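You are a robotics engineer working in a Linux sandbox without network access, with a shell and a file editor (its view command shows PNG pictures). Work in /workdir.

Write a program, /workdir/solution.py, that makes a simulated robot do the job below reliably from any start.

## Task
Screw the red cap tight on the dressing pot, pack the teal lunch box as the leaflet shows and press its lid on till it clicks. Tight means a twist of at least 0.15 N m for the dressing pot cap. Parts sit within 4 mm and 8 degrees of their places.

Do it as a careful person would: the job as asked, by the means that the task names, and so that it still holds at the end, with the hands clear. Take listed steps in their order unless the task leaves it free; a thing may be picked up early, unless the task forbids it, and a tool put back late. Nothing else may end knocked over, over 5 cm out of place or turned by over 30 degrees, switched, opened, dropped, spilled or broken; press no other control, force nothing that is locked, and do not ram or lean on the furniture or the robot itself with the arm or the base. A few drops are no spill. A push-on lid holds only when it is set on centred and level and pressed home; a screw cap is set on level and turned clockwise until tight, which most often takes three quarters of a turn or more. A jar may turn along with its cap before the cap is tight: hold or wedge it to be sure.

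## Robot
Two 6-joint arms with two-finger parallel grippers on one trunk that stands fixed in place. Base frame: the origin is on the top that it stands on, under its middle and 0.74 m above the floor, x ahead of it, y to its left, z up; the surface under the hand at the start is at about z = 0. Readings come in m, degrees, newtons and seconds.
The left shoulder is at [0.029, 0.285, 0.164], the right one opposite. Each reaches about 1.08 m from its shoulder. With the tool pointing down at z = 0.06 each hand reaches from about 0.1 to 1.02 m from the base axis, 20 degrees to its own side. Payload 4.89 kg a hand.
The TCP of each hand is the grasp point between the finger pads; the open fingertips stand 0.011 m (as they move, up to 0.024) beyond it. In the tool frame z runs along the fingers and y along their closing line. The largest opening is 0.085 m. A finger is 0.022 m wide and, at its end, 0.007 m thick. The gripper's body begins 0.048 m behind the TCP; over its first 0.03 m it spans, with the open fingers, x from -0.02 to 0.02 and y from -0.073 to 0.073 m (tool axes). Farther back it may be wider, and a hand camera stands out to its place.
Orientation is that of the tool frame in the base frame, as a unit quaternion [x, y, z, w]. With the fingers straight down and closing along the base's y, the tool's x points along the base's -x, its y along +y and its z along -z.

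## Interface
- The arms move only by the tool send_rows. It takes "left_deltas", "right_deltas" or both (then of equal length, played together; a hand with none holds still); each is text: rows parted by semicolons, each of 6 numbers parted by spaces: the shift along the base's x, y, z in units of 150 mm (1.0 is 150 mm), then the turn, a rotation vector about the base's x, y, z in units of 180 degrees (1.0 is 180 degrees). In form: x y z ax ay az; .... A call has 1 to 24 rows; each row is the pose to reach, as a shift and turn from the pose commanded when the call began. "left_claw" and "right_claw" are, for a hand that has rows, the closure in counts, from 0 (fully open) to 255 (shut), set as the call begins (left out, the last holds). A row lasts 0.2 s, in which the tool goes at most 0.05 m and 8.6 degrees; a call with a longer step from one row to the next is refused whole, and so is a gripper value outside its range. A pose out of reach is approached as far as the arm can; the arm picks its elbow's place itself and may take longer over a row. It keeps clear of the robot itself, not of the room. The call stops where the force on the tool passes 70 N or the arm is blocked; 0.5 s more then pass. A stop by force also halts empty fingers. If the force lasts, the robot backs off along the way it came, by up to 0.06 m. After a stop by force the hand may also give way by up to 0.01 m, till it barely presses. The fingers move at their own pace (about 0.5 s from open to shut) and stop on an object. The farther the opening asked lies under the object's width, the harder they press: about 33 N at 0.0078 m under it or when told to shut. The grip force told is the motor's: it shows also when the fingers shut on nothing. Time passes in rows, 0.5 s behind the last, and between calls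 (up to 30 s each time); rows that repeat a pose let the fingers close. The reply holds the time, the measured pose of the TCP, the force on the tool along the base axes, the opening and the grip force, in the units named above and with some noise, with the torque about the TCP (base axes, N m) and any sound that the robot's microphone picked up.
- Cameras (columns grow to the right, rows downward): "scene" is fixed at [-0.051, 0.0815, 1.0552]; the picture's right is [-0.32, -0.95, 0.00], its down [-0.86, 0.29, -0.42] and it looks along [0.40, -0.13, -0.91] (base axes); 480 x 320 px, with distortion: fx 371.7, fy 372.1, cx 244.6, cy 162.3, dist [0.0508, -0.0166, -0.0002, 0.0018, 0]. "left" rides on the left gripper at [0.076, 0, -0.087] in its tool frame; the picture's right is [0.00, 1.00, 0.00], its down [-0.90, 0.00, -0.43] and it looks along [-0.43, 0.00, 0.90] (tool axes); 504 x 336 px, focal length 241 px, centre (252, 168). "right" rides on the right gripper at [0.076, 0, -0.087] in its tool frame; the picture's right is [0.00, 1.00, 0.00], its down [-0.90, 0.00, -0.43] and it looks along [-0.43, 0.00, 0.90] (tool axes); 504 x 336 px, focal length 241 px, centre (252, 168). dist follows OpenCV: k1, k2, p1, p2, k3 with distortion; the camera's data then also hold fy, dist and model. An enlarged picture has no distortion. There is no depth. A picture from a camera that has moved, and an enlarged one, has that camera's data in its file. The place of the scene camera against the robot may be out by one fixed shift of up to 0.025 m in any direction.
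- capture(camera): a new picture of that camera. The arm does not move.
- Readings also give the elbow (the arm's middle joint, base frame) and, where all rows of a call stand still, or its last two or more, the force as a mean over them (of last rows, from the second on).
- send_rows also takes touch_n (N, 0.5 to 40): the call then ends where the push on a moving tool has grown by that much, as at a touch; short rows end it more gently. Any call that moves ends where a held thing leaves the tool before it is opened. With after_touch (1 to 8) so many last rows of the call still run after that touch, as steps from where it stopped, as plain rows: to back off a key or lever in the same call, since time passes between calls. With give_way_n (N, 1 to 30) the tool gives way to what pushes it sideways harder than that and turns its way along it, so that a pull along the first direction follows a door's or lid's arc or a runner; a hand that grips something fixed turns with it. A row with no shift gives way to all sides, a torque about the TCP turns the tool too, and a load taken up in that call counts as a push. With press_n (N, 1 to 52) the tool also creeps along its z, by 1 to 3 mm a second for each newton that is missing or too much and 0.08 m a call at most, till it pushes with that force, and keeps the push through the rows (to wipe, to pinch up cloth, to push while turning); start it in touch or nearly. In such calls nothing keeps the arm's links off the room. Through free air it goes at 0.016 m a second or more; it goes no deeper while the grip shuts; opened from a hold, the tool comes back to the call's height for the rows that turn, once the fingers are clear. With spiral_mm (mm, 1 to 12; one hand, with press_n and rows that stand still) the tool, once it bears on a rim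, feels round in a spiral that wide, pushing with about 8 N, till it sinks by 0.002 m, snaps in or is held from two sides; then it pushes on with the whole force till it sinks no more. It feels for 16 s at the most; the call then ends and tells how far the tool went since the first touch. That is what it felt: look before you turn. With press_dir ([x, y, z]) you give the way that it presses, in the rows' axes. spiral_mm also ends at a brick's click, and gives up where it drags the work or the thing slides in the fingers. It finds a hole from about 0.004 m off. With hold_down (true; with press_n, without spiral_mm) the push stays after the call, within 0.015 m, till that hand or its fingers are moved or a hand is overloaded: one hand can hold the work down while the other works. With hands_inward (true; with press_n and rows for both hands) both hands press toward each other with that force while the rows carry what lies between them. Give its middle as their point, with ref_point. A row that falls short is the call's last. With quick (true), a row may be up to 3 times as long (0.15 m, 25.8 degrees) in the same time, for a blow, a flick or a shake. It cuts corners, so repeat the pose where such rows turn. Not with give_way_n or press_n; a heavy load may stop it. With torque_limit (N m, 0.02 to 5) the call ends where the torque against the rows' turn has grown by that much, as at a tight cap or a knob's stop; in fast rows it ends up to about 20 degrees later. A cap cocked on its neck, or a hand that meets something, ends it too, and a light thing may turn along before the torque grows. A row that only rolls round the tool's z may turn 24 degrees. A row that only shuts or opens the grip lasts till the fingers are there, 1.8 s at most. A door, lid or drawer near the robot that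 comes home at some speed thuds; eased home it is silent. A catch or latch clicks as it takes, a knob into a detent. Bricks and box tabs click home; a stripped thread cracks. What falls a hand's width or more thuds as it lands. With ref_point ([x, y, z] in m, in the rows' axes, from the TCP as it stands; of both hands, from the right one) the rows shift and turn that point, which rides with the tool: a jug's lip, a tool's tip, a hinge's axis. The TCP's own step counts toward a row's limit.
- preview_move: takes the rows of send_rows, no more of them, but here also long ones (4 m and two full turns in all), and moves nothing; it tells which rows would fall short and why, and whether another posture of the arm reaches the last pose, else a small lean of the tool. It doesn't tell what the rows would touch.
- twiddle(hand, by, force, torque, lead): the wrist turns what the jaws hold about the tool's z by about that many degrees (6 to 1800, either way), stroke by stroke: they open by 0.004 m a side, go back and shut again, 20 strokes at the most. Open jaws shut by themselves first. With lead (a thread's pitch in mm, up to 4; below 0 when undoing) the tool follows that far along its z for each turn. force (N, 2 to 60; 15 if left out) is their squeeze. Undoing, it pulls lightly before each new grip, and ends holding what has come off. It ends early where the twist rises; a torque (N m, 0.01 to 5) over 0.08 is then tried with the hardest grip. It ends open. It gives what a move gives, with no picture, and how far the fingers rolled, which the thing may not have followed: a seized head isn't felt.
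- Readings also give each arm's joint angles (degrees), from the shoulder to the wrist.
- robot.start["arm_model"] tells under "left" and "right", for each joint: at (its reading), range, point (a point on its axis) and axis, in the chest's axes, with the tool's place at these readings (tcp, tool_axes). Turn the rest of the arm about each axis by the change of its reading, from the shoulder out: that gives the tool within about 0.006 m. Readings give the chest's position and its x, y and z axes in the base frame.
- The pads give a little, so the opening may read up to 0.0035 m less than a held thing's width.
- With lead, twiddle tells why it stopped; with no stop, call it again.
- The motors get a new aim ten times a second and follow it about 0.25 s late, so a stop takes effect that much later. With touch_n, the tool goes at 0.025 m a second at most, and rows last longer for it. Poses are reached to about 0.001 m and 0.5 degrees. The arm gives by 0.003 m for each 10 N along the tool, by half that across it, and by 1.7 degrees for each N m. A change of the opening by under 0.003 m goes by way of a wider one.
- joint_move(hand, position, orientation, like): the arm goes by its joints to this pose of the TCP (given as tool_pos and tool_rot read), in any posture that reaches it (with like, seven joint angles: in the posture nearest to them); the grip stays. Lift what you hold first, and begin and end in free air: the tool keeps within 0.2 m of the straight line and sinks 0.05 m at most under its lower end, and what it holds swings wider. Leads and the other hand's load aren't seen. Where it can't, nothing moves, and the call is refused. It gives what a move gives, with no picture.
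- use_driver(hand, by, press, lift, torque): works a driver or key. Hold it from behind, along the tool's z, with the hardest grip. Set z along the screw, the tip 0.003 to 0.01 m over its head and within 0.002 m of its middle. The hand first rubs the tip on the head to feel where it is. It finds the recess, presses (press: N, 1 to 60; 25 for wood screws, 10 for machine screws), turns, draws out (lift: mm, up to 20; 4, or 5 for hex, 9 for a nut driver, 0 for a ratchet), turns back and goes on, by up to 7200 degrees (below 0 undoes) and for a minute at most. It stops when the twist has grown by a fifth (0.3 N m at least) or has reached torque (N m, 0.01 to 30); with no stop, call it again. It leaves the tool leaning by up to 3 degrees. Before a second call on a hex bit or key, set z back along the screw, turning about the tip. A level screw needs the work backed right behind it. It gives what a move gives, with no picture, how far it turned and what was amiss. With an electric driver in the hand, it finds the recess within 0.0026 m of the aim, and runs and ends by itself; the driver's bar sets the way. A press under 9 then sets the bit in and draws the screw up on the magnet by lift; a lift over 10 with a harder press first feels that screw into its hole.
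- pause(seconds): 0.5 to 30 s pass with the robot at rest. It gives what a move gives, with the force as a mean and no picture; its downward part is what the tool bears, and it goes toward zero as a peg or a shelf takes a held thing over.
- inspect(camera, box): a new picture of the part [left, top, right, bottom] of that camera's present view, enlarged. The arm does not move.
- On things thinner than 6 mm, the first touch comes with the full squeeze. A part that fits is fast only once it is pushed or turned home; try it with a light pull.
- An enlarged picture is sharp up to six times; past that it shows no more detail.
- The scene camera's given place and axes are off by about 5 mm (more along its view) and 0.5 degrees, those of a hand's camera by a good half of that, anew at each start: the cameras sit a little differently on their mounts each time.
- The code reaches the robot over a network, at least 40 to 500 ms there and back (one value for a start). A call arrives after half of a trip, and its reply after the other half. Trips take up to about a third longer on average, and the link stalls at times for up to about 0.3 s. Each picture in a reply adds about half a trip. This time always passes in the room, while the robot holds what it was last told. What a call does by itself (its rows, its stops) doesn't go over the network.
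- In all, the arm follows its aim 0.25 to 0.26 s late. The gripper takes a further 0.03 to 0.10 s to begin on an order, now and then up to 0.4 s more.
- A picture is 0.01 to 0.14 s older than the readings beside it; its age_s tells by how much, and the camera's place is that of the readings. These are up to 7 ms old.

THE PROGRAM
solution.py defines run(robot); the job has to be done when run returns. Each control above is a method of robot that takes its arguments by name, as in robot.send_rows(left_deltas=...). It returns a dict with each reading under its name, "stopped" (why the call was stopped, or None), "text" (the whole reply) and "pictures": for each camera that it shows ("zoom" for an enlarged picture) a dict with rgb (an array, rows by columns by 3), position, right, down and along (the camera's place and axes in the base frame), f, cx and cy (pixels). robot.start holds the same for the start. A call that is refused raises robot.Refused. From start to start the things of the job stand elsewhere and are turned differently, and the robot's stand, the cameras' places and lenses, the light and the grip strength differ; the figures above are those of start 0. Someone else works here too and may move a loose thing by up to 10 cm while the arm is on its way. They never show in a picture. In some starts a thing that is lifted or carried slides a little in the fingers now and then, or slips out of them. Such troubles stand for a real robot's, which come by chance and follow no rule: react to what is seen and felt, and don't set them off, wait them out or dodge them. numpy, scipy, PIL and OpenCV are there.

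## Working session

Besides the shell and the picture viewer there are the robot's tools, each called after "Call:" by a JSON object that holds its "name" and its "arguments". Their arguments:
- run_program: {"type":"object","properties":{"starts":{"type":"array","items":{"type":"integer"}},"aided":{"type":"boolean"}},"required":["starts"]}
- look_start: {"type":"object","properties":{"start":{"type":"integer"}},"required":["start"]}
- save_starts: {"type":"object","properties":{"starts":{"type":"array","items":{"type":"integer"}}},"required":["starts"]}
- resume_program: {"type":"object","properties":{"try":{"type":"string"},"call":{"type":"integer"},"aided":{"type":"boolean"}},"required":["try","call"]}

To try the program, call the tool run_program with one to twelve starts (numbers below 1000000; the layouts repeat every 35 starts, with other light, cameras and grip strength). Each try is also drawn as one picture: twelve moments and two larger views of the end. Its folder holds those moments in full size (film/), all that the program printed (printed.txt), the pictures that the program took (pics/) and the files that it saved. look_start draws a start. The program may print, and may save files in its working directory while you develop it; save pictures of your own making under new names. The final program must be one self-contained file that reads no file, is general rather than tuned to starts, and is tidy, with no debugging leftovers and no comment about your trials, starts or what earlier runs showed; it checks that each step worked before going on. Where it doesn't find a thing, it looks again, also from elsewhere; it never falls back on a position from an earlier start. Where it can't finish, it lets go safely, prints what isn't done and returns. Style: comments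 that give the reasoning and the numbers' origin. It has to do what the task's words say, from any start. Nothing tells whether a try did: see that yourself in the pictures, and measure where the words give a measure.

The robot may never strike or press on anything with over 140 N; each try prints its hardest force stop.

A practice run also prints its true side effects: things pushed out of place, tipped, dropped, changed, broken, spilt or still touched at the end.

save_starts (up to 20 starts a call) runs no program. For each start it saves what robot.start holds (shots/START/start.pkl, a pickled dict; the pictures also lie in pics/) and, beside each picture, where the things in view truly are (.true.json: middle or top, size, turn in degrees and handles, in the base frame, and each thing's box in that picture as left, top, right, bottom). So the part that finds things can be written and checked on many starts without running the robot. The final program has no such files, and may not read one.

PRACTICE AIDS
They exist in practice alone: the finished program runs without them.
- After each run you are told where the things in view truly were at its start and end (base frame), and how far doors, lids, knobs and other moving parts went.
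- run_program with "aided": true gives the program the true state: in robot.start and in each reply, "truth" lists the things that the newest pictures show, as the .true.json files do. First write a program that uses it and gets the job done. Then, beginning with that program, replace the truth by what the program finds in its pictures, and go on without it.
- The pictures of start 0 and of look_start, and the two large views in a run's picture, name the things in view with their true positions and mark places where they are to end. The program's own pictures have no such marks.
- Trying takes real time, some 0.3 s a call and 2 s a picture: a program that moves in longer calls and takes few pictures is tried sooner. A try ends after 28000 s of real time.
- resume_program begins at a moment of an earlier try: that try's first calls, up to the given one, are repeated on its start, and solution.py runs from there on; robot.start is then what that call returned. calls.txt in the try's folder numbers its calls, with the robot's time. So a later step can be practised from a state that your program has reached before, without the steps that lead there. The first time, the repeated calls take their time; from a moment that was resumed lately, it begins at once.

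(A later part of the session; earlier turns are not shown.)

View /workdir/v/m.png

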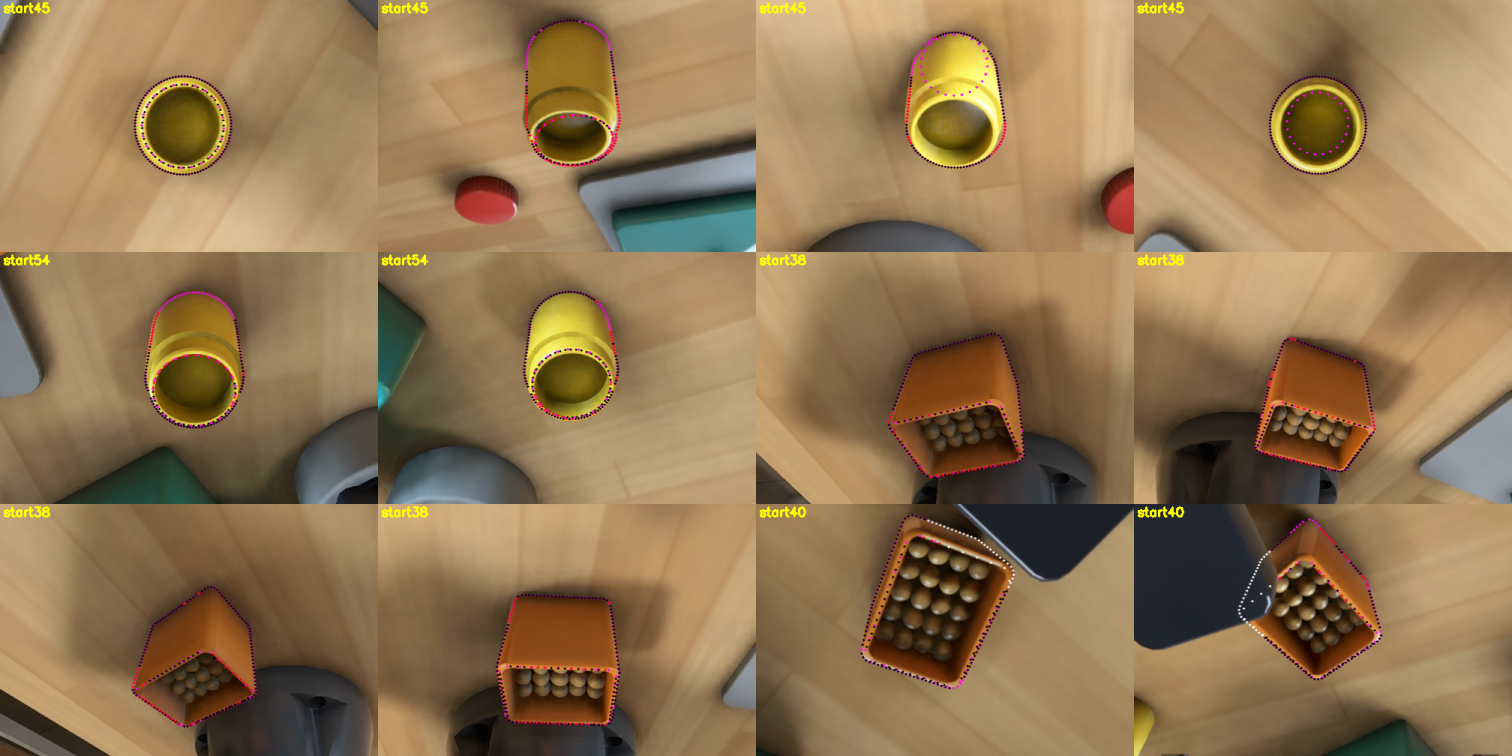

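```bash
cd /workdir && wc -l src/* && cat mk.sh && cat src/10_head.py src/20_parts.py
```

```text
   90 src/10_head.py
  142 src/20_parts.py
  315 src/30_vision.py
   69 src/35_spot.py
  119 src/40_body.py
   70 src/45_table.py
  286 src/50_hand.py
  155 src/60_search.py
  190 src/70_handle.py
  157 src/80_cap.py
  116 src/90_job.py
 1709 total
cat src/*.py > final.py; cat final.py dbg.py "$@" > solution.py; python -c "
import ast;ast.parse(open('solution.py').read())"; python -m pyflakes final.py 2>/dev/null; wc -l final.py
"""Cap the dressing pot, pack the teal lunch box as its leaflet shows and click the lid on.

The hand cameras do all the seeing.  Each part is found by its colour, and its pose is measured
by fitting the outline of its known shape to enlarged pictures.  The cells of the box leave about
1 mm of play, so a part is measured once more in the fingers, right over the box, before it goes in.

Lengths are in metres, angles in degrees and forces in newtons.  A pose is a 4 x 4 matrix, in the
base frame unless said otherwise.
"""
import itertools
from collections import namedtuple

import cv2
import numpy as np
from scipy import ndimage
from scipy.spatial.transform import Rotation

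X, Y, Z = np.eye(3)


class Trouble(Exception):
    """A step did not work; the caller looks again and tries anew."""


class NoWay(Trouble):
    """A hand could not get to where it was sent; another pose may do."""


# ---------------------------------------------------------------------------------------------
# Poses

def shift(vector):
    pose = np.eye(4)
    pose[:3, 3] = vector
    return pose


def turn(rotation_vector):
    pose = np.eye(4)
    pose[:3, :3] = cv2.Rodrigues(np.radians(np.asarray(rotation_vector, float)))[0]
    return pose


def inverse(pose):
    return np.linalg.inv(pose)


def apply(pose, points):
    return np.asarray(points) @ pose[:3, :3].T + pose[:3, 3]


def unit(vector):
    return vector / (np.linalg.norm(vector, axis=-1, keepdims=True) + 1e-12)


def turn_between(start, end):
    """The rotation vector, about the base's axes, that takes one pose's axes to the other's."""
    return Rotation.from_matrix(end[:3, :3] @ start[:3, :3].T).as_rotvec(degrees=True)


def gap(start, end):
    """How far two poses lie apart: (distance, angle)."""
    return np.linalg.norm(end[:3, 3] - start[:3, 3]), np.linalg.norm(turn_between(start, end))


def angle_between(a, b):
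    return np.degrees(np.arccos(np.clip(unit(a) @ unit(b), -1, 1)))


def tilt_of(pose):
    return angle_between(pose[:3, 2], Z)


def yaw_of(pose):
    return np.degrees(np.arctan2(pose[1, 0], pose[0, 0]))


def blend(start, end, share):
    """The pose at a share of the straight way from start to end."""
    pose = turn(turn_between(start, end) * share) @ start
    pose[:3, 3] = start[:3, 3] + (end[:3, 3] - start[:3, 3]) * share
    return pose


def pointing_down(point, yaw, lean=0.0):
    """A tool pose, fingers down.  At yaw 0 they close along y, with the camera on the -x side;
    a lean above 0 swings the gripper's body away from the camera's side."""
    return shift(point) @ turn(Z * yaw) @ turn(Y * (180 + lean))


# ---------------------------------------------------------------------------------------------
# The things on the table.  Each has its origin in the middle of its underside, z up and x along
# its length.  The sizes were measured in calibrated pictures from many sides.

WALL = 0.003        # the thickness of the walls and dividers


def rounded_block(length, width, bottom, top, corner, bevel=0.001, middle=0.0):
    """Points on a block with round corners and edges; a cylinder if the corners meet."""
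    points = []
    steps = 13 if 2 * corner > 0.9 * width else 5
    for quarter, (sx, sy) in enumerate(((1, 1), (-1, 1), (-1, -1), (1, -1))):
        for around, up in itertools.product(np.radians(np.linspace(0, 90, steps) + 90 * quarter),
                                            np.radians([0, 45, 90])):
            radius, rise = corner - bevel + bevel * np.cos(up), bevel * (np.sin(up) - 1)
            x = middle + sx * (length / 2 - corner) + radius * np.cos(around)
            y = sy * (width / 2 - corner) + radius * np.sin(around)
            points += [[x, y, top + rise], [x, y, bottom - rise]]
    return np.array(points)


def cylinder(diameter, bottom, top):
    return rounded_block(diameter, diameter, bottom, top, diameter / 2, 0.0012)


def rim(length, width, height, corner):
    """The four straight stretches of a tub's rim, as (start, end)."""
    x, y = (length - WALL) / 2, (width - WALL) / 2
    return [line for side in (-1, 1) for line in ([[corner - x, side * y, height], [x - corner, side * y, height]],
                                                  [[side * x, corner - y, height], [side * x, y - corner, height]])]


def ring(diameter, height):
    """A round rim, as short straight stretches."""
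    points = [apply(turn(Z * angle), [(diameter - WALL) / 2, 0, height]) for angle in range(0, 361, 15)]
    return list(zip(points, points[1:]))


class Part:
    """A rigid thing as the cameras see it and the fingers take it.

    pieces: (colour, points) of convex pieces whose outline shows against other colours.
    ridges: (start, end) of the tops of thin walls, which show as bright lines.
    turns: in how many turns about z it looks the same; 0 for a round thing.
    trusted_above: lower down, the outline is lost in the table's mirror image.
    pattern: its look from above at pattern_height, as rectangles (weight, length, width, x of
    the middle) laid over each other.  Its colour fills those of positive weight, not the others.
    base: about how high above the table its underside usually lies.
    marked: 1 if its top has a mouth or a print and its underside is blank, -1 for the reverse.
    topples: rotation vectors to the other ways in which it may come to rest.
    blocks: (low corner, high corner) of what the hands must keep off.
    pinches: (yaw of the tool, width, height of the fingertips, slides along the tool's x); the
    first is the one that it is packed by.
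    """

    def __init__(self, name, size, colour, pieces=(), ridges=(), turns=2, trusted_above=-1.0, pattern=None,
                 pattern_height=None, base=0.004, marked=0, topples=(), blocks=None, pinches=()):
        self.name, self.size, self.colour = name, np.array(size), colour
        self.pieces, self.ridges = list(pieces), np.array(ridges, float)
        self.turns, self.trusted_above = turns, trusted_above
        self.pattern = pattern or [(-1, size[0] + 0.03, size[1] + 0.03, 0), (1, size[0], size[1], 0)]
        self.pattern_height, self.base = size[2] / 2 if pattern_height is None else pattern_height, base
        self.marked, self.topples, self.pinches = marked, topples, pinches
        self.middle, self.radius = Z * size[2] / 2, np.linalg.norm(size) / 2
        self.corners = np.array(list(itertools.product((-0.5, 0.5), (-0.5, 0.5), (0, 1)))) * self.size
        self.hull = np.vstack([points for _, points in self.pieces]) if self.pieces else self.corners
        self.blocks = np.array(blocks or [(self.corners[0], self.corners[-1])])
        radius = min(min(size) / 2, 0.012)
        axes = [np.linspace(-half, half, int(np.ceil(half / 0.016)) + 1) for half in self.size / 2 - radius]
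        self.balls = np.array([[*(centre + self.middle), radius] for centre in itertools.product(*axes)])

    def around(self, pose, margin=0.006):
        """The corners of a block that holds the part with a margin."""
        return apply(pose, self.corners + np.sign(self.corners - self.middle) * margin)


BOX = Part('lunch box', (0.200, 0.135, 0.066), 'teal',
           [('teal', rounded_block(0.2003, 0.1353, 0.004, 0.066, 0.006))],
           ridges=[[[-0.09, 0.03725, 0.054], [0.09, 0.03725, 0.054]]], turns=1, trusted_above=0.06,
           pattern=[(-1, 0.224, 0.159, 0), (1, 0.200, 0.135, 0), (0, 0.186, 0.121, 0)], pattern_height=0.066, base=0,
           blocks=[([-0.1, y, 0], [0.1, y + WALL, top]) for y, top in ((-0.0675, 0.066), (0.0358, 0.054), (0.0645, 0.066))]
           + [([x, -0.0675, 0], [x + WALL, end, top])
              for x, end, top in ((-0.1, 0.0675, 0.066), (0.033, 0.036, 0.036), (0.097, 0.0675, 0.066))]
           + [([0.036, -0.016, 0], [0.097, -0.013, 0.036])])
ICE = Part('ice brick', (0.110, 0.055, 0.016), 'blue',
           [('blue', rounded_block(0.110, 0.055, 0, 0.016, 0.004, 0.0035))],
           pinches=[(0, 0.055, 0.008, (0, -0.012, 0.012))])
# Cream hardly shows against the white board, so the salad tub is known by its rim and divider.
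# It is wider than the fingers open, and is carried by that divider.
SALAD = Part('salad tub', (0.127, 0.097, 0.040), 'bright',
             ridges=rim(0.127, 0.097, 0.040, 0.006) + [[[0, -0.041, 0.040], [0, 0.041, 0.040]]],
             pattern=[(1, 0.129, 0.099, 0)] + [(weight, 0.056 - inset, 0.088 - inset, x) for x in (-0.031, 0.031)
                                               for weight, inset in ((-1, 0), (0, 0.016))], pattern_height=0.040, base=0.006,
             pinches=[(90, 0.004, 0.025, (0,))])
POT = Part('dressing pot', (0.042, 0.042, 0.056), 'yellow',
           [('yellow', cylinder(0.042, 0, 0.0467)), ('yellow', cylinder(0.037, 0.040, 0.056))], turns=0,
           ridges=ring(0.037, 0.056), topples=[Y * 90, Y * 180], pinches=[(0, 0.042, 0.022, (0,))])
CAP = Part('cap', (0.044, 0.044, 0.014), 'red', [('red', cylinder(0.044, 0, 0.014))], turns=0,
           pinches=[(0, 0.044, 0.003, (0,))])
CAP_SEAT = 0.047        # height of the tight cap's lower edge on the pot
CAPPED_POT = Part('capped dressing pot', (0.044, 0.044, CAP_SEAT + 0.014), 'red',
                  [('yellow', cylinder(0.042, 0, CAP_SEAT)), ('red', cylinder(0.044, CAP_SEAT, CAP_SEAT + 0.014))],
                  turns=0, pattern_height=0.048, topples=[Y * 90, Y * 180],
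                  pinches=[(0, 0.044, CAP_SEAT + 0.003, (0,)), (0, 0.042, 0.018, (0,))])
CHICKPEAS = Part('chickpea tub', (0.058, 0.046, 0.056), 'orange',
                 [('orange', np.vstack([rounded_block(0.053, 0.041, 0, 0.004, 0.005, 0.002),
                                        rounded_block(0.058, 0.046, 0.052, 0.056, 0.005, 0.002)]))],
                 ridges=rim(0.058, 0.046, 0.056, 0.004), marked=1, topples=[X * 90, Y * 90, Y * 180],
                 pinches=[(0, 0.046, 0.046, (0,)), (0, 0.044, 0.022, (0,)), (90, 0.056, 0.022, (0,))])
FORK = Part('fork', (0.145, 0.022, 0.008), 'green',
            [('green', rounded_block(0.104, 0.012, 0, 0.008, 0.002, 0.002, middle=-0.0205)),
             ('green', rounded_block(0.046, 0.022, 0, 0.008, 0.002, 0.002, middle=0.0495))], turns=1,
            pattern=[(-1, 0.165, 0.040, 0), (1, 0.145, 0.014, 0), (1, 0.046, 0.022, 0.0495)], base=0.016,
            pinches=[(0, 0.012, 0.002, (0, -0.01, 0.01))])
LID_TOP = 0.014
LID = Part('lid', (0.208, 0.142, 0.036), 'teal',
           [('teal', rounded_block(0.208, 0.142, 0, LID_TOP, 0.009, 0.0035)),
            ('handle', rounded_block(0.070, 0.016, LID_TOP - 0.002, 0.036, 0.003, 0.003))],
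           pattern=[(-1, 0.232, 0.166, 0), (1, 0.208, 0.142, 0), (-12, 0.070, 0.016, 0)], pattern_height=0.016, base=0.008,
           blocks=[([-0.104, -0.071, 0], [0.104, 0.071, LID_TOP]), ([-0.035, -0.008, 0], [0.035, 0.008, 0.036])],
           pinches=[(0, 0.016, 0.017, (0,))])

# Two boards lie under the parts; on the white one the fork lies on rests twice as high.
BOARD_TOP = 0.008
GREY_BOARD = Part('grey board', (0.260, 0.240, BOARD_TOP), 'grey')
WHITE_BOARD = Part('white board', (0.260, 0.200, BOARD_TOP), 'grey')
BOARDS = (GREY_BOARD, WHITE_BOARD)
# The leaflet stands across the far side and leans back; its origin is the middle of its foot.
LEAFLET = Part('leaflet', (0.006, 0.420, 0.320), 'grey', pattern_height=0.003, base=0,
               pattern=[(-1, 0.07, 0.49, 0), (1, 0.035, 0.425, 0.0175)],
               blocks=[([-0.01, -0.22, 0], [0.05, 0.22, 0.33])])
LEAFLET_LEAN = 33

# The leaflet's steps in their order: each part's place in the box (x, y, z of its underside).
# The fork's tines point to +x.
PLACES = {ICE: (-0.032, -0.0145, 0.004), SALAD: (-0.032, -0.0144, 0.020), CAPPED_POT: (0.0666, 0.0114, 0.004),
          CHICKPEAS: (0.0665, -0.04025, 0.004), FORK: (0, 0.0516, 0.046), LID: (0, 0, 0.056)}
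# The cells have no room for the fingers.  Their tips stop at these heights, where the knuckles or
# the tips themselves are just above a wall, and the part slides the rest of the way.
LOWEST_TIPS = {ICE: 0.027, SALAD: 0, CAPPED_POT: 0.0555, CHICKPEAS: 0.067, FORK: 0.067}
```

```bash
cd /workdir && cat src/30_vision.py src/35_spot.py
```

```text
# ---------------------------------------------------------------------------------------------
# Seeing

PICTURE_SIZE = np.array([504, 336])
FOCAL_LENGTH = 240.9
# The stated place of a hand camera in the tool frame; its axes are right, down and along.
CAMERA = np.array([[0, -0.9027, -0.4303, 0.076], [1, 0, 0, 0], [0, -0.4303, 0.9027, -0.087], [0, 0, 0, 1]])
# A line of sight 12 degrees above the picture's middle passes well clear of the fingers.
SIGHT = CAMERA[:3, :3] @ [0, -np.sin(np.radians(12)), np.cos(np.radians(12))]

# Each camera's colour cast is taken out by bringing the table's wood to this mix of red, green
# and blue.  Wood then has a hue of about 33 degrees and a saturation under 0.55.
WOOD = np.array([1.23, 1.0, 0.71], np.float32)
# colour: (hue, half the spread of hues, least saturation)
COLOURS = {'teal': (175, 28, 0.26), 'blue': (216, 14, 0.42), 'green': (98, 28, 0.33),
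           'red': (358, 14, 0.42), 'yellow': (54, 14, 0.55), 'orange': (22, 10, 0.61)}


def ramp(values, middle, width):
    return np.clip((values - middle) / width + 0.5, 0, 1)


def colour_share(rgb, colour):
    """From 0 to 1: how surely each pixel has the colour."""
    if colour == 'handle':
        return 1 - colour_share(rgb, 'teal')
    hue, saturation, value = np.moveaxis(cv2.cvtColor(rgb, cv2.COLOR_RGB2HSV), -1, 0)
    if colour == 'bright':      # cream stands out most in blue
        light = np.log(rgb[..., 2] + 10)
        return ramp(light - cv2.GaussianBlur(light, (0, 0), 6), 0, 0.8)
    if colour == 'grey':        # here wood counts against it, and other colours may lie on top
        wood = ramp(14 - np.abs(hue - 32), 0, 4) * ramp(saturation, 0.31, 0.06)
        return (1 + ramp(-saturation, -0.28, 0.08) - wood) / 2
    middle, spread, least = COLOURS[colour]
    if colour == 'yellow':      # in bright light its red and green are cut off, and it turns pale
        least = least - 0.45 * ramp(hue, 48, 8) * ramp(value, 170, 60)
    return (ramp(spread - np.abs((hue - middle + 180) % 360 - 180), 0, 5)
            * ramp(saturation, least, 0.14) * ramp(value, 16, 12))


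def wood_balance(rgb):
    """Gains for a camera, from a picture whose middle shows mostly table."""
    rgb = rgb[:, 110:-110].astype(np.float32)
    hue, saturation, value = np.moveaxis(cv2.cvtColor(rgb, cv2.COLOR_RGB2HSV), -1, 0)
    wood = rgb[(hue > 10) & (hue < 60) & (saturation > 0.25) & (value > 50) & (value < 250)]
    if len(wood) < 1000:
        raise Trouble('the table is not in view')
    return WOOD / np.median(wood / wood[:, 1:2], axis=0)


class View:
    """A picture of a hand camera, with the camera's pose and what may have been in its way."""

    def __init__(self, hand, picture=None):
        self.hand = hand
        self.stated = hand.pose @ CAMERA
        self.focal, self.centre = FOCAL_LENGTH, PICTURE_SIZE / 2
        if picture is None:
            return
        # The picture's axes have more digits than the tool's reading, but its position is a
        # millimetre or two off, while the tool's is true.
        self.stated[:3, :3] = np.array([picture['right'], picture['down'], picture['along']]).T
        self.stated[:3, 3] = hand.pose[:3, 3] - (self.stated @ inverse(CAMERA))[:3, :3] @ -CAMERA[:3, 3]
        self.focal, self.centre = picture['f'], np.array([picture['cx'], picture['cy']]) - 0.5
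        if hand.gains is None:
            hand.gains = wood_balance(picture['rgb'])
        self.rgb = cv2.GaussianBlur(picture['rgb'].astype(np.float32), (0, 0), 0.6) * hand.gains
        self.rgb = self.rgb.clip(0, 255 * hand.gains.min())      # what was cut off stays white
        links = np.vstack([MAST] + [arm_foot_balls(h.side) for h in (hand, hand.other)]
                          + [h.balls(h.pose[None], bare=True)[0] for h in (hand, hand.other)])
        self.links = links[np.linalg.norm(links[:, :3] - self.stated[:3, 3], axis=1) > links[:, 3] + 0.02]
        self.things = {part: pose for part, pose in hand.cell.table.poses.items() if part not in BOARDS}
        self.things.update({h.load: h.pose @ h.load_pose for h in (hand, hand.other) if h.load})

    @property
    def camera(self):
        return self.stated @ self.hand.mount

    def project(self, points):
        local = apply(inverse(self.camera), points)
        return local[..., :2] / np.maximum(local[..., 2:], 1e-3) * self.focal + self.centre

    def pixel_size(self, points):
        return apply(inverse(self.camera), points)[..., 2] / self.focal

    def shows(self, points, border=3):
        """Whether points lie in the picture and not behind a part of the robot."""
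        pixels = self.project(points)
        inside = ((pixels > border) & (pixels < PICTURE_SIZE - 1 - border)).all(-1)
        rays, links = points[inside] - self.camera[:3, 3], self.links[:, :3] - self.camera[:3, 3]
        length = np.linalg.norm(rays, axis=1, keepdims=True)
        along = np.clip((rays / length) @ links.T, 0, length)
        squares = (links ** 2).sum(1) - 2 * along * ((rays / length) @ links.T) + along ** 2
        inside[inside] = (squares > (self.links[:, 3] + 0.0015) ** 2).all(1)
        return inside

    def crosses(self, things, points, reach=1.0):
        """Whether the lines of sight to points, lengthened by a factor, pass through known things."""
        crossed = np.zeros(len(points), bool)
        for part in things:
            to_part = inverse(self.things[part])
            eye = apply(to_part, self.camera[:3, 3])
            bounds = (part.blocks[:, :, None] - eye) / (apply(to_part, points) - eye + 1e-12)
            enter, leave = bounds.min(1).max(-1), bounds.max(1).min(-1)
            crossed |= ((enter < leave) & (enter < reach) & (leave > 0)).any(0)
        return crossed

    def sample(self, pixels, image=None):
        pixels = pixels.clip(-10, 1000).astype(np.float32)
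        return cv2.remap(self.rgb if image is None else image, pixels[..., 0], pixels[..., 1],
                         cv2.INTER_LINEAR, borderMode=cv2.BORDER_REPLICATE)


def outline_points(view, part, pose):
    """For each piece: its colour, points on its outline (part frame) and the outward directions."""
    hulls = []
    for _, points in part.pieces:
        pixels = view.project(apply(pose, points))
        order = cv2.convexHull(pixels.astype(np.float32), returnPoints=False)[:, 0]
        hulls.append((points[order], pixels[order]))
    for (colour, _), (points, pixels) in zip(part.pieces, hulls):
        sides = np.roll(pixels, -1, 0) - pixels
        ends = np.append(0, np.cumsum(np.linalg.norm(sides, axis=1)))
        spots = np.linspace(0, ends[-1], int(np.clip(ends[-1] / 4, 16, 120)), endpoint=False)
        side = np.searchsorted(ends, spots, side='right') - 1
        share = ((spots - ends[side]) / np.diff(ends)[side])[:, None]
        spots = points[side] * (1 - share) + np.roll(points, -1, 0)[side] * share
        outward = unit(sides[side][:, ::-1] * [1, -1])
        keep = spots[:, 2] > part.trusted_above
        for (other_colour, _), (_, other) in zip(part.pieces, hulls):
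            if other is not pixels and colour != 'handle' and other_colour != 'handle':
                keep &= [cv2.pointPolygonTest(other.astype(np.float32), tuple(pixel), True) < -1
                         for pixel in view.project(apply(pose, spots))]
        yield colour, spots[keep], outward[keep]


def find_steps(view, colour, pixels, outward, size, reach):
    """Along each outward line, where the colour ends: (offset in pixels, whether it was found)."""
    glint = int(np.clip(0.005 / size, 3, 16))       # samples, of half a pixel, in 2.5 mm
    count = 2 * int(np.ceil(reach))
    offsets = np.arange(-count - 8 - glint, count + 9 + glint) / 2
    lines = view.sample(pixels[:, None] + offsets[:, None] * outward[:, None])
    shares = colour_share(lines, colour)
    if colour != 'handle':
        # A rounded edge glints white; a thin bright line right beyond the colour belongs to it.
        light = np.log(lines[..., 2] + 10)
        thin = light - ndimage.grey_opening(light, (1, 2 * glint + 1))
        behind = ndimage.maximum_filter1d(shares, glint + 1, origin=glint // 2)
        shares = np.maximum(shares, np.minimum(ramp(thin, 0.12, 0.1), behind))
    lines, total, offsets = lines[:, glint:-glint], np.cumsum(shares[:, glint:-glint], axis=1), offsets[glint:-glint]
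    step = (2 * total[:, 8:-8] - total[:, :-16] - total[:, 16:]) / 8
    best = (step * (1 - 0.3 * (offsets[8:-8] / (reach + 1)) ** 2)).argmax(1)
    rows = np.arange(len(best))
    # The edge lies at the steepest change of colour close to that step.
    slope = np.linalg.norm(lines[:, 2:] - lines[:, :-2], axis=2)[rows[:, None], best[:, None] + np.arange(3, 13)]
    weight = (slope - 0.6 * slope.max(1, keepdims=True)).clip(0) + 1e-6
    return offsets[best + 4] + 0.5 * (weight @ np.arange(10)) / weight.sum(1), step[rows, best] > 0.4


def find_ridges(view, pixels, across, half_width, reach):
    """Along each line, the middle of a bright stripe: (offset in pixels, its contrast)."""
    fine = 4        # samples in half a stripe
    step = np.maximum(half_width, 0.9)[:, None] / fine
    count = int(np.ceil(reach / np.median(step))) + 1
    offsets = np.arange(-count - 2 * fine, count + 2 * fine + 1) * step
    lines = np.mean([view.sample(pixels[:, None] + offsets[..., None] * across[:, None]
                                 + slide * across[:, None, ::-1] * [1, -1]) for slide in (-2, 0, 2)], axis=0)
    light = np.log(lines[..., 1] + 2 * lines[..., 2] + 30)
    stripe = np.concatenate([-np.ones(fine), [0], np.ones(2 * fine - 1) * 2 * fine / (2 * fine - 1), [0], -np.ones(fine)])[1:-1]
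    stripe -= stripe.mean()
    contrast = ndimage.correlate1d(light, stripe / stripe.clip(0).sum(), axis=1)[:, 2 * fine:-2 * fine]
    best = (contrast * (1 - 0.4 * np.linspace(-1, 1, 2 * count + 1) ** 2))[:, 1:-1].argmax(1) + 1
    before, peak, after = (contrast[np.arange(len(best)), best + k] for k in (-1, 0, 1))
    between = np.clip((after - before) / (4 * peak - 2 * before - 2 * after + 1e-9), -1, 1)
    return (best - count + between) * step[:, 0], peak


def find_edges(view, part, pose, reach):
    """Match the part's outline and ridges to the picture, within reach of where they should be.

    Returns the matched points (part frame), for each the plane through the camera on which the
    picture puts it (camera frame, scaled to give distances in pixels), and how many were tried."""
    lines = list(outline_points(view, part, pose))
    if len(part.ridges) and angle_between(view.camera[:3, 3] - apply(pose, part.ridges[0, 0]), pose[:3, 2]) < 65:
        points, across = [], []
        for start, end in part.ridges:
            count = int(np.ceil(np.linalg.norm(end - start) / min(0.004, part.radius / 14)))
            points.append(start + (end - start) * (np.arange(count)[:, None] + 0.5) / count)
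            along = np.diff(view.project(apply(pose, [start, end])), axis=0)
            across.append(np.repeat(unit(along[:, ::-1] * [1, -1]), count, axis=0))
        lines.append((None, np.vstack(points), np.vstack(across)))
    matched, planes, tried = [np.zeros((0, 3))], [np.zeros((0, 3))], 0
    for colour, points, directions in lines:
        shown = view.shows(apply(pose, points)) & ~view.crosses(view.things.keys() - {part}, apply(pose, points))
        if not shown.any():
            continue
        points, directions = points[shown], directions[shown]
        pixels, size = view.project(apply(pose, points)), view.pixel_size(apply(pose, points))
        pixel_reach = np.clip(reach / np.median(size), 2, 60)
        if colour is None:
            offsets, contrast = find_ridges(view, pixels, directions, WALL / 2 / size, pixel_reach)
            found = contrast > 0.06
        else:
            offsets, found = find_steps(view, colour, pixels, directions, np.median(size), pixel_reach)
        edge = ((pixels - view.centre) * directions).sum(1) + offsets
        matched.append(points[found])
        planes.append((np.column_stack([directions, -edge / view.focal]) / size[:, None])[found])
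        tried += len(points)
    return np.vstack(matched), np.vstack(planes), tried


def nudge(six):
    """A small move: a shift, then a rotation vector in radians."""
    return shift(six[:3]) @ turn(np.degrees(six[3:]))


def spreads(x, y, z, about_x, about_y, about_z):
    return np.append([x, y, z], np.radians([about_x, about_y, about_z]))


# How far a fit may be expected to move a part from the first guess.
FREE = spreads(0.03, 0.03, 0.02, 15, 15, 20)
ON_THE_TABLE = spreads(0.03, 0.03, 1e-5, 0.002, 0.002, 20)
IN_THE_FINGERS = spreads(0.004, 0.0005, 0.004, 0.7, 5, 0.7)     # tool axes; the flat pads fix three
MOUNT = spreads(0.004, 0.004, 0.004, 0.4, 0.4, 0.4)
FAR_REACH = (0.016, 0.012, 0.007, 0.004, 0.002, 0.0012)
NEAR_REACH = (0.006, 0.003, 0.0015, 0.0012)


class Fit:
    """The pose at which a part best matches some views, by robust least squares.

    spread tells how far it may differ from the guess, about the anchor (the part's middle if left
    out).  With a hand given, the place of that hand's camera is solved for too.  shares tells for
    each view what share of the edges in sight were found where the pose puts them."""

    def __init__(self, part, views, guess, spread=FREE, reaches=FAR_REACH, anchor=None, hand=None):
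        anchor = guess @ shift(part.middle) if anchor is None else anchor
        stiffness = 1 / np.append(spread, MOUNT) ** 2
        moved = np.zeros(12)
        self.part, self.pose = part, guess
        for reach in reaches:
            edges = [find_edges(view, part, self.pose, reach) for view in views]
            for _ in range(4):
                normal, pull = np.diag(stiffness), -stiffness * moved
                for view, (points, planes, _) in zip(views, edges):
                    slopes, misses = self.misses(view, points, planes, anchor @ shift(moved[:3]))
                    slopes[:, 6:] *= view.hand is hand
                    tolerance = max(0.6, 0.25 * reach / view.pixel_size(self.pose[:3, 3]))
                    # Neighbouring edge points share their errors, so each counts as good to a pixel.
                    weighted = slopes / (1 + (misses / tolerance) ** 2)[:, None] ** 1.5
                    normal, pull = normal + weighted.T @ slopes, pull - weighted.T @ misses
                change = np.linalg.solve(normal, pull)
                pivot = anchor @ shift(moved[:3])
                self.pose = pivot @ nudge(change[:6]) @ inverse(pivot) @ self.pose
                moved += change
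                if hand is not None:
                    hand.mount = hand.mount @ nudge(change[6:])
        self.doubt = np.sqrt(np.diag(np.linalg.inv(normal)))[:6]
        self.hits = np.array([(np.abs(self.misses(view, points, planes, anchor)[1])
                               < max(1.0, 0.0008 / view.pixel_size(self.pose[:3, 3]))).sum()
                              for view, (points, planes, _) in zip(views, edges)])
        self.tried = np.array([tried for _, _, tried in edges])
        self.shares = self.hits / np.maximum(self.tried, 20)
        self.share = self.hits.sum() / max(self.tried.sum(), 20)

    def misses(self, view, points, planes, pivot):
        """By how many pixels each point misses its edge, and how that changes with the unknowns."""
        world = apply(self.pose, points)
        in_camera, in_pivot = apply(inverse(view.camera), world), apply(inverse(pivot), world)
        normals = planes @ view.camera[:3, :3].T @ pivot[:3, :3]
        slopes = np.hstack([normals, np.cross(in_pivot, normals), -planes, -np.cross(in_camera, planes)])
        return slopes, (planes * in_camera).sum(1)


def looks_wrong(part, pose, views):
    """Whether a view shows a blank face where the pose has the marked one, or the reverse."""
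    patch = np.stack(np.meshgrid(*[np.linspace(-0.28, 0.28, 40)] * 2, [0.0]), -1).reshape(-1, 3) * min(part.size[:2])
    for view, side in itertools.product(views, (1, -1) if part.marked else ()):
        points = apply(pose, patch + part.middle * (1 + side))
        if (angle_between(view.camera[:3, 3] - points[0], side * pose[:3, 2]) < 60 and view.shows(points).all()
                and not view.crosses(view.things.keys() - {part}, points).any()):
            light = np.log(view.sample(view.project(points).reshape(40, 40, 2)).sum(-1) + 20)
            grain = np.std(light - cv2.GaussianBlur(light, (0, 0), 6))
            if (grain > 0.05) != (side == part.marked):
                return True
    return False


def best_fit(part, views, middle, yaw):
    """Fit a part whose middle and yaw are roughly known, in whichever way it has come to rest."""
    def merit(fit):
        return fit.share - 0.3 * looks_wrong(part, fit.pose, views) - 0.05 * (tilt_of(fit.pose) > 45)

    def fits(rest, yaws):
        return [Fit(part, views, shift(middle) @ turn(Z * angle) @ turn(rest) @ shift(-part.middle)) for angle in yaws]

    # A nearly square blot tells little about the yaw.
    upright = [0] if not part.turns else yaw + np.arange(0, 360 / part.turns, 180 if part.size[0] > 0.1 else 45)
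    best = max(fits(0 * Z, upright), key=merit)
    for rest in part.topples:
        if merit(best) < 0.85:
            best = max([best] + fits(rest, np.arange(0, 360, 45) if abs(rest).max() == 90 else upright), key=merit)
    best = Fit(part, views, best.pose)
    # The tilt of a small or thin part is the least sure; mostly it simply lies flat on something.
    if tilt_of(best.pose) < 12:
        level = turn(Z * yaw_of(best.pose))
        level[:3, 3] = apply(best.pose, part.middle) - part.middle
        height = np.clip(np.round(level[2, 3] / BOARD_TOP), 0, 2) * BOARD_TOP
        flat = Fit(part, views, shift(Z * (height - level[2, 3])) @ level, ON_THE_TABLE, NEAR_REACH)
        if flat.share > best.share - 0.04:
            best = flat
    return best


CELL = 0.0025       # of the maps of the table that are searched
WHOLE_TABLE = ([0.32, 0.0], [0.36, 0.70])


def colour_map(views, colour, points, covers):
    """The colour's share at a level grid of points; its mean share where no view shows them."""
    total, count = np.zeros(points.shape[:2], np.float32), np.zeros(points.shape[:2], np.float32)
    coarse = points[2::4, 2::4].reshape(-1, 3)
    for view in views:
        shown = view.shows(coarse) & ~view.crosses(view.things.keys() & covers, coarse, np.inf)
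        shown = np.kron(shown.reshape(len(points) // 4, -1), np.ones((4, 4), np.float32))
        total += shown * view.sample(view.project(points), colour_share(view.rgb, colour))
        count += shown
    return (total - count * total.sum() / max(count.sum(), 1)) / np.maximum(count, 1)


def spot(part, views, area=WHOLE_TABLE, yaws=None):
    """Where, with its middle in an area (middle, half sizes), the part's pattern best matches the
    views: three times (score up to 1, level pose)."""
    reach = int(max(np.hypot(length + 2 * abs(x), width) for _, length, width, x in part.pattern) / 2 / CELL) + 1
    counts = (np.array(area[1]) / CELL + reach).astype(int) // 2 * 2 + 2
    height = part.base + part.pattern_height
    grid = np.stack(np.meshgrid(*[np.arange(-n, n) * CELL for n in counts], indexing='ij'), -1)
    # The leaflet has pictures of all the parts, and the box and its lid are of one colour.
    covers = ({LEAFLET, BOX, LID} if part.colour == 'teal' else {LEAFLET}) - {part}
    shares = colour_map(views, part.colour, np.insert(grid + area[0], 2, height, axis=2), covers)
    if yaws is None:
        yaws = np.arange(0, 360 / part.turns, 6 if part.size[0] > 0.1 else 15) if part.turns else [0]
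    offsets = np.stack(np.meshgrid(*[np.arange(-reach, reach + 1) * CELL] * 2, indexing='ij'), -1)
    scores = []
    for yaw in yaws:
        local = offsets @ turn(Z * yaw)[:2, :2]
        weights = np.zeros(local.shape[:2])
        for weight, length, width, x in part.pattern:
            inside = ramp((np.array([length, width]) / 2 - np.abs(local - [x, 0])).min(-1), 0, CELL)
            weights += inside * (weight - weights)
        weights /= np.where(weights > 0, weights.clip(0).sum(), (-weights).clip(0).sum())
        scores.append(cv2.filter2D(shares, -1, weights, borderType=cv2.BORDER_CONSTANT))
    best, turned = np.max(scores, 0), np.argmax(scores, 0)
    best[(np.abs(grid) > area[1]).any(-1)] = -1
    found = []
    for _ in range(3):
        cell = np.unravel_index(best.argmax(), best.shape)
        found.append((best[cell], shift([*(grid[cell] + area[0]), part.base]) @ turn(Z * yaws[turned[cell]])))
        best[np.linalg.norm(grid - grid[cell], axis=-1) < 0.05] = -1
    return found


def blot_middle(view, part, point):
    """The middle of the coloured blot that a tall part makes round a point, at that point's height."""
    rows, columns = np.indices(view.rgb.shape[:2])
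    near = np.hypot(*(np.stack([columns, rows]) - view.project(point)[:, None, None])) < 1.6 * part.radius / view.pixel_size(point)
    mask = near & (np.max([colour_share(view.rgb, colour) for colour, _ in part.pieces], 0) > 0.5)
    labels, count = ndimage.label(ndimage.binary_dilation(ndimage.binary_opening(mask), iterations=2))
    if not count:
        return point
    blot = np.argwhere(labels == 1 + np.bincount(labels.ravel())[1:].argmax())[:, ::-1]
    moments = cv2.moments(cv2.convexHull(blot.astype(np.int32)))
    ray = view.camera[:3, :3] @ np.append((np.array([moments['m10'], moments['m01']]) / moments['m00'] - view.centre) / view.focal, 1)
    return view.camera[:3, 3] + ray * (point[2] - view.camera[2, 3]) / ray[2]


def meeting_point(views, points):
    """The point nearest to the lines of sight from each view through its point."""
    eyes = [view.camera[:3, 3] for view in views]
    across = [np.eye(3) - np.outer(unit(point - eye), unit(point - eye)) for point, eye in zip(points, eyes)]
    return np.linalg.solve(sum(across), sum(plane @ eye for plane, eye in zip(across, eyes)))
```

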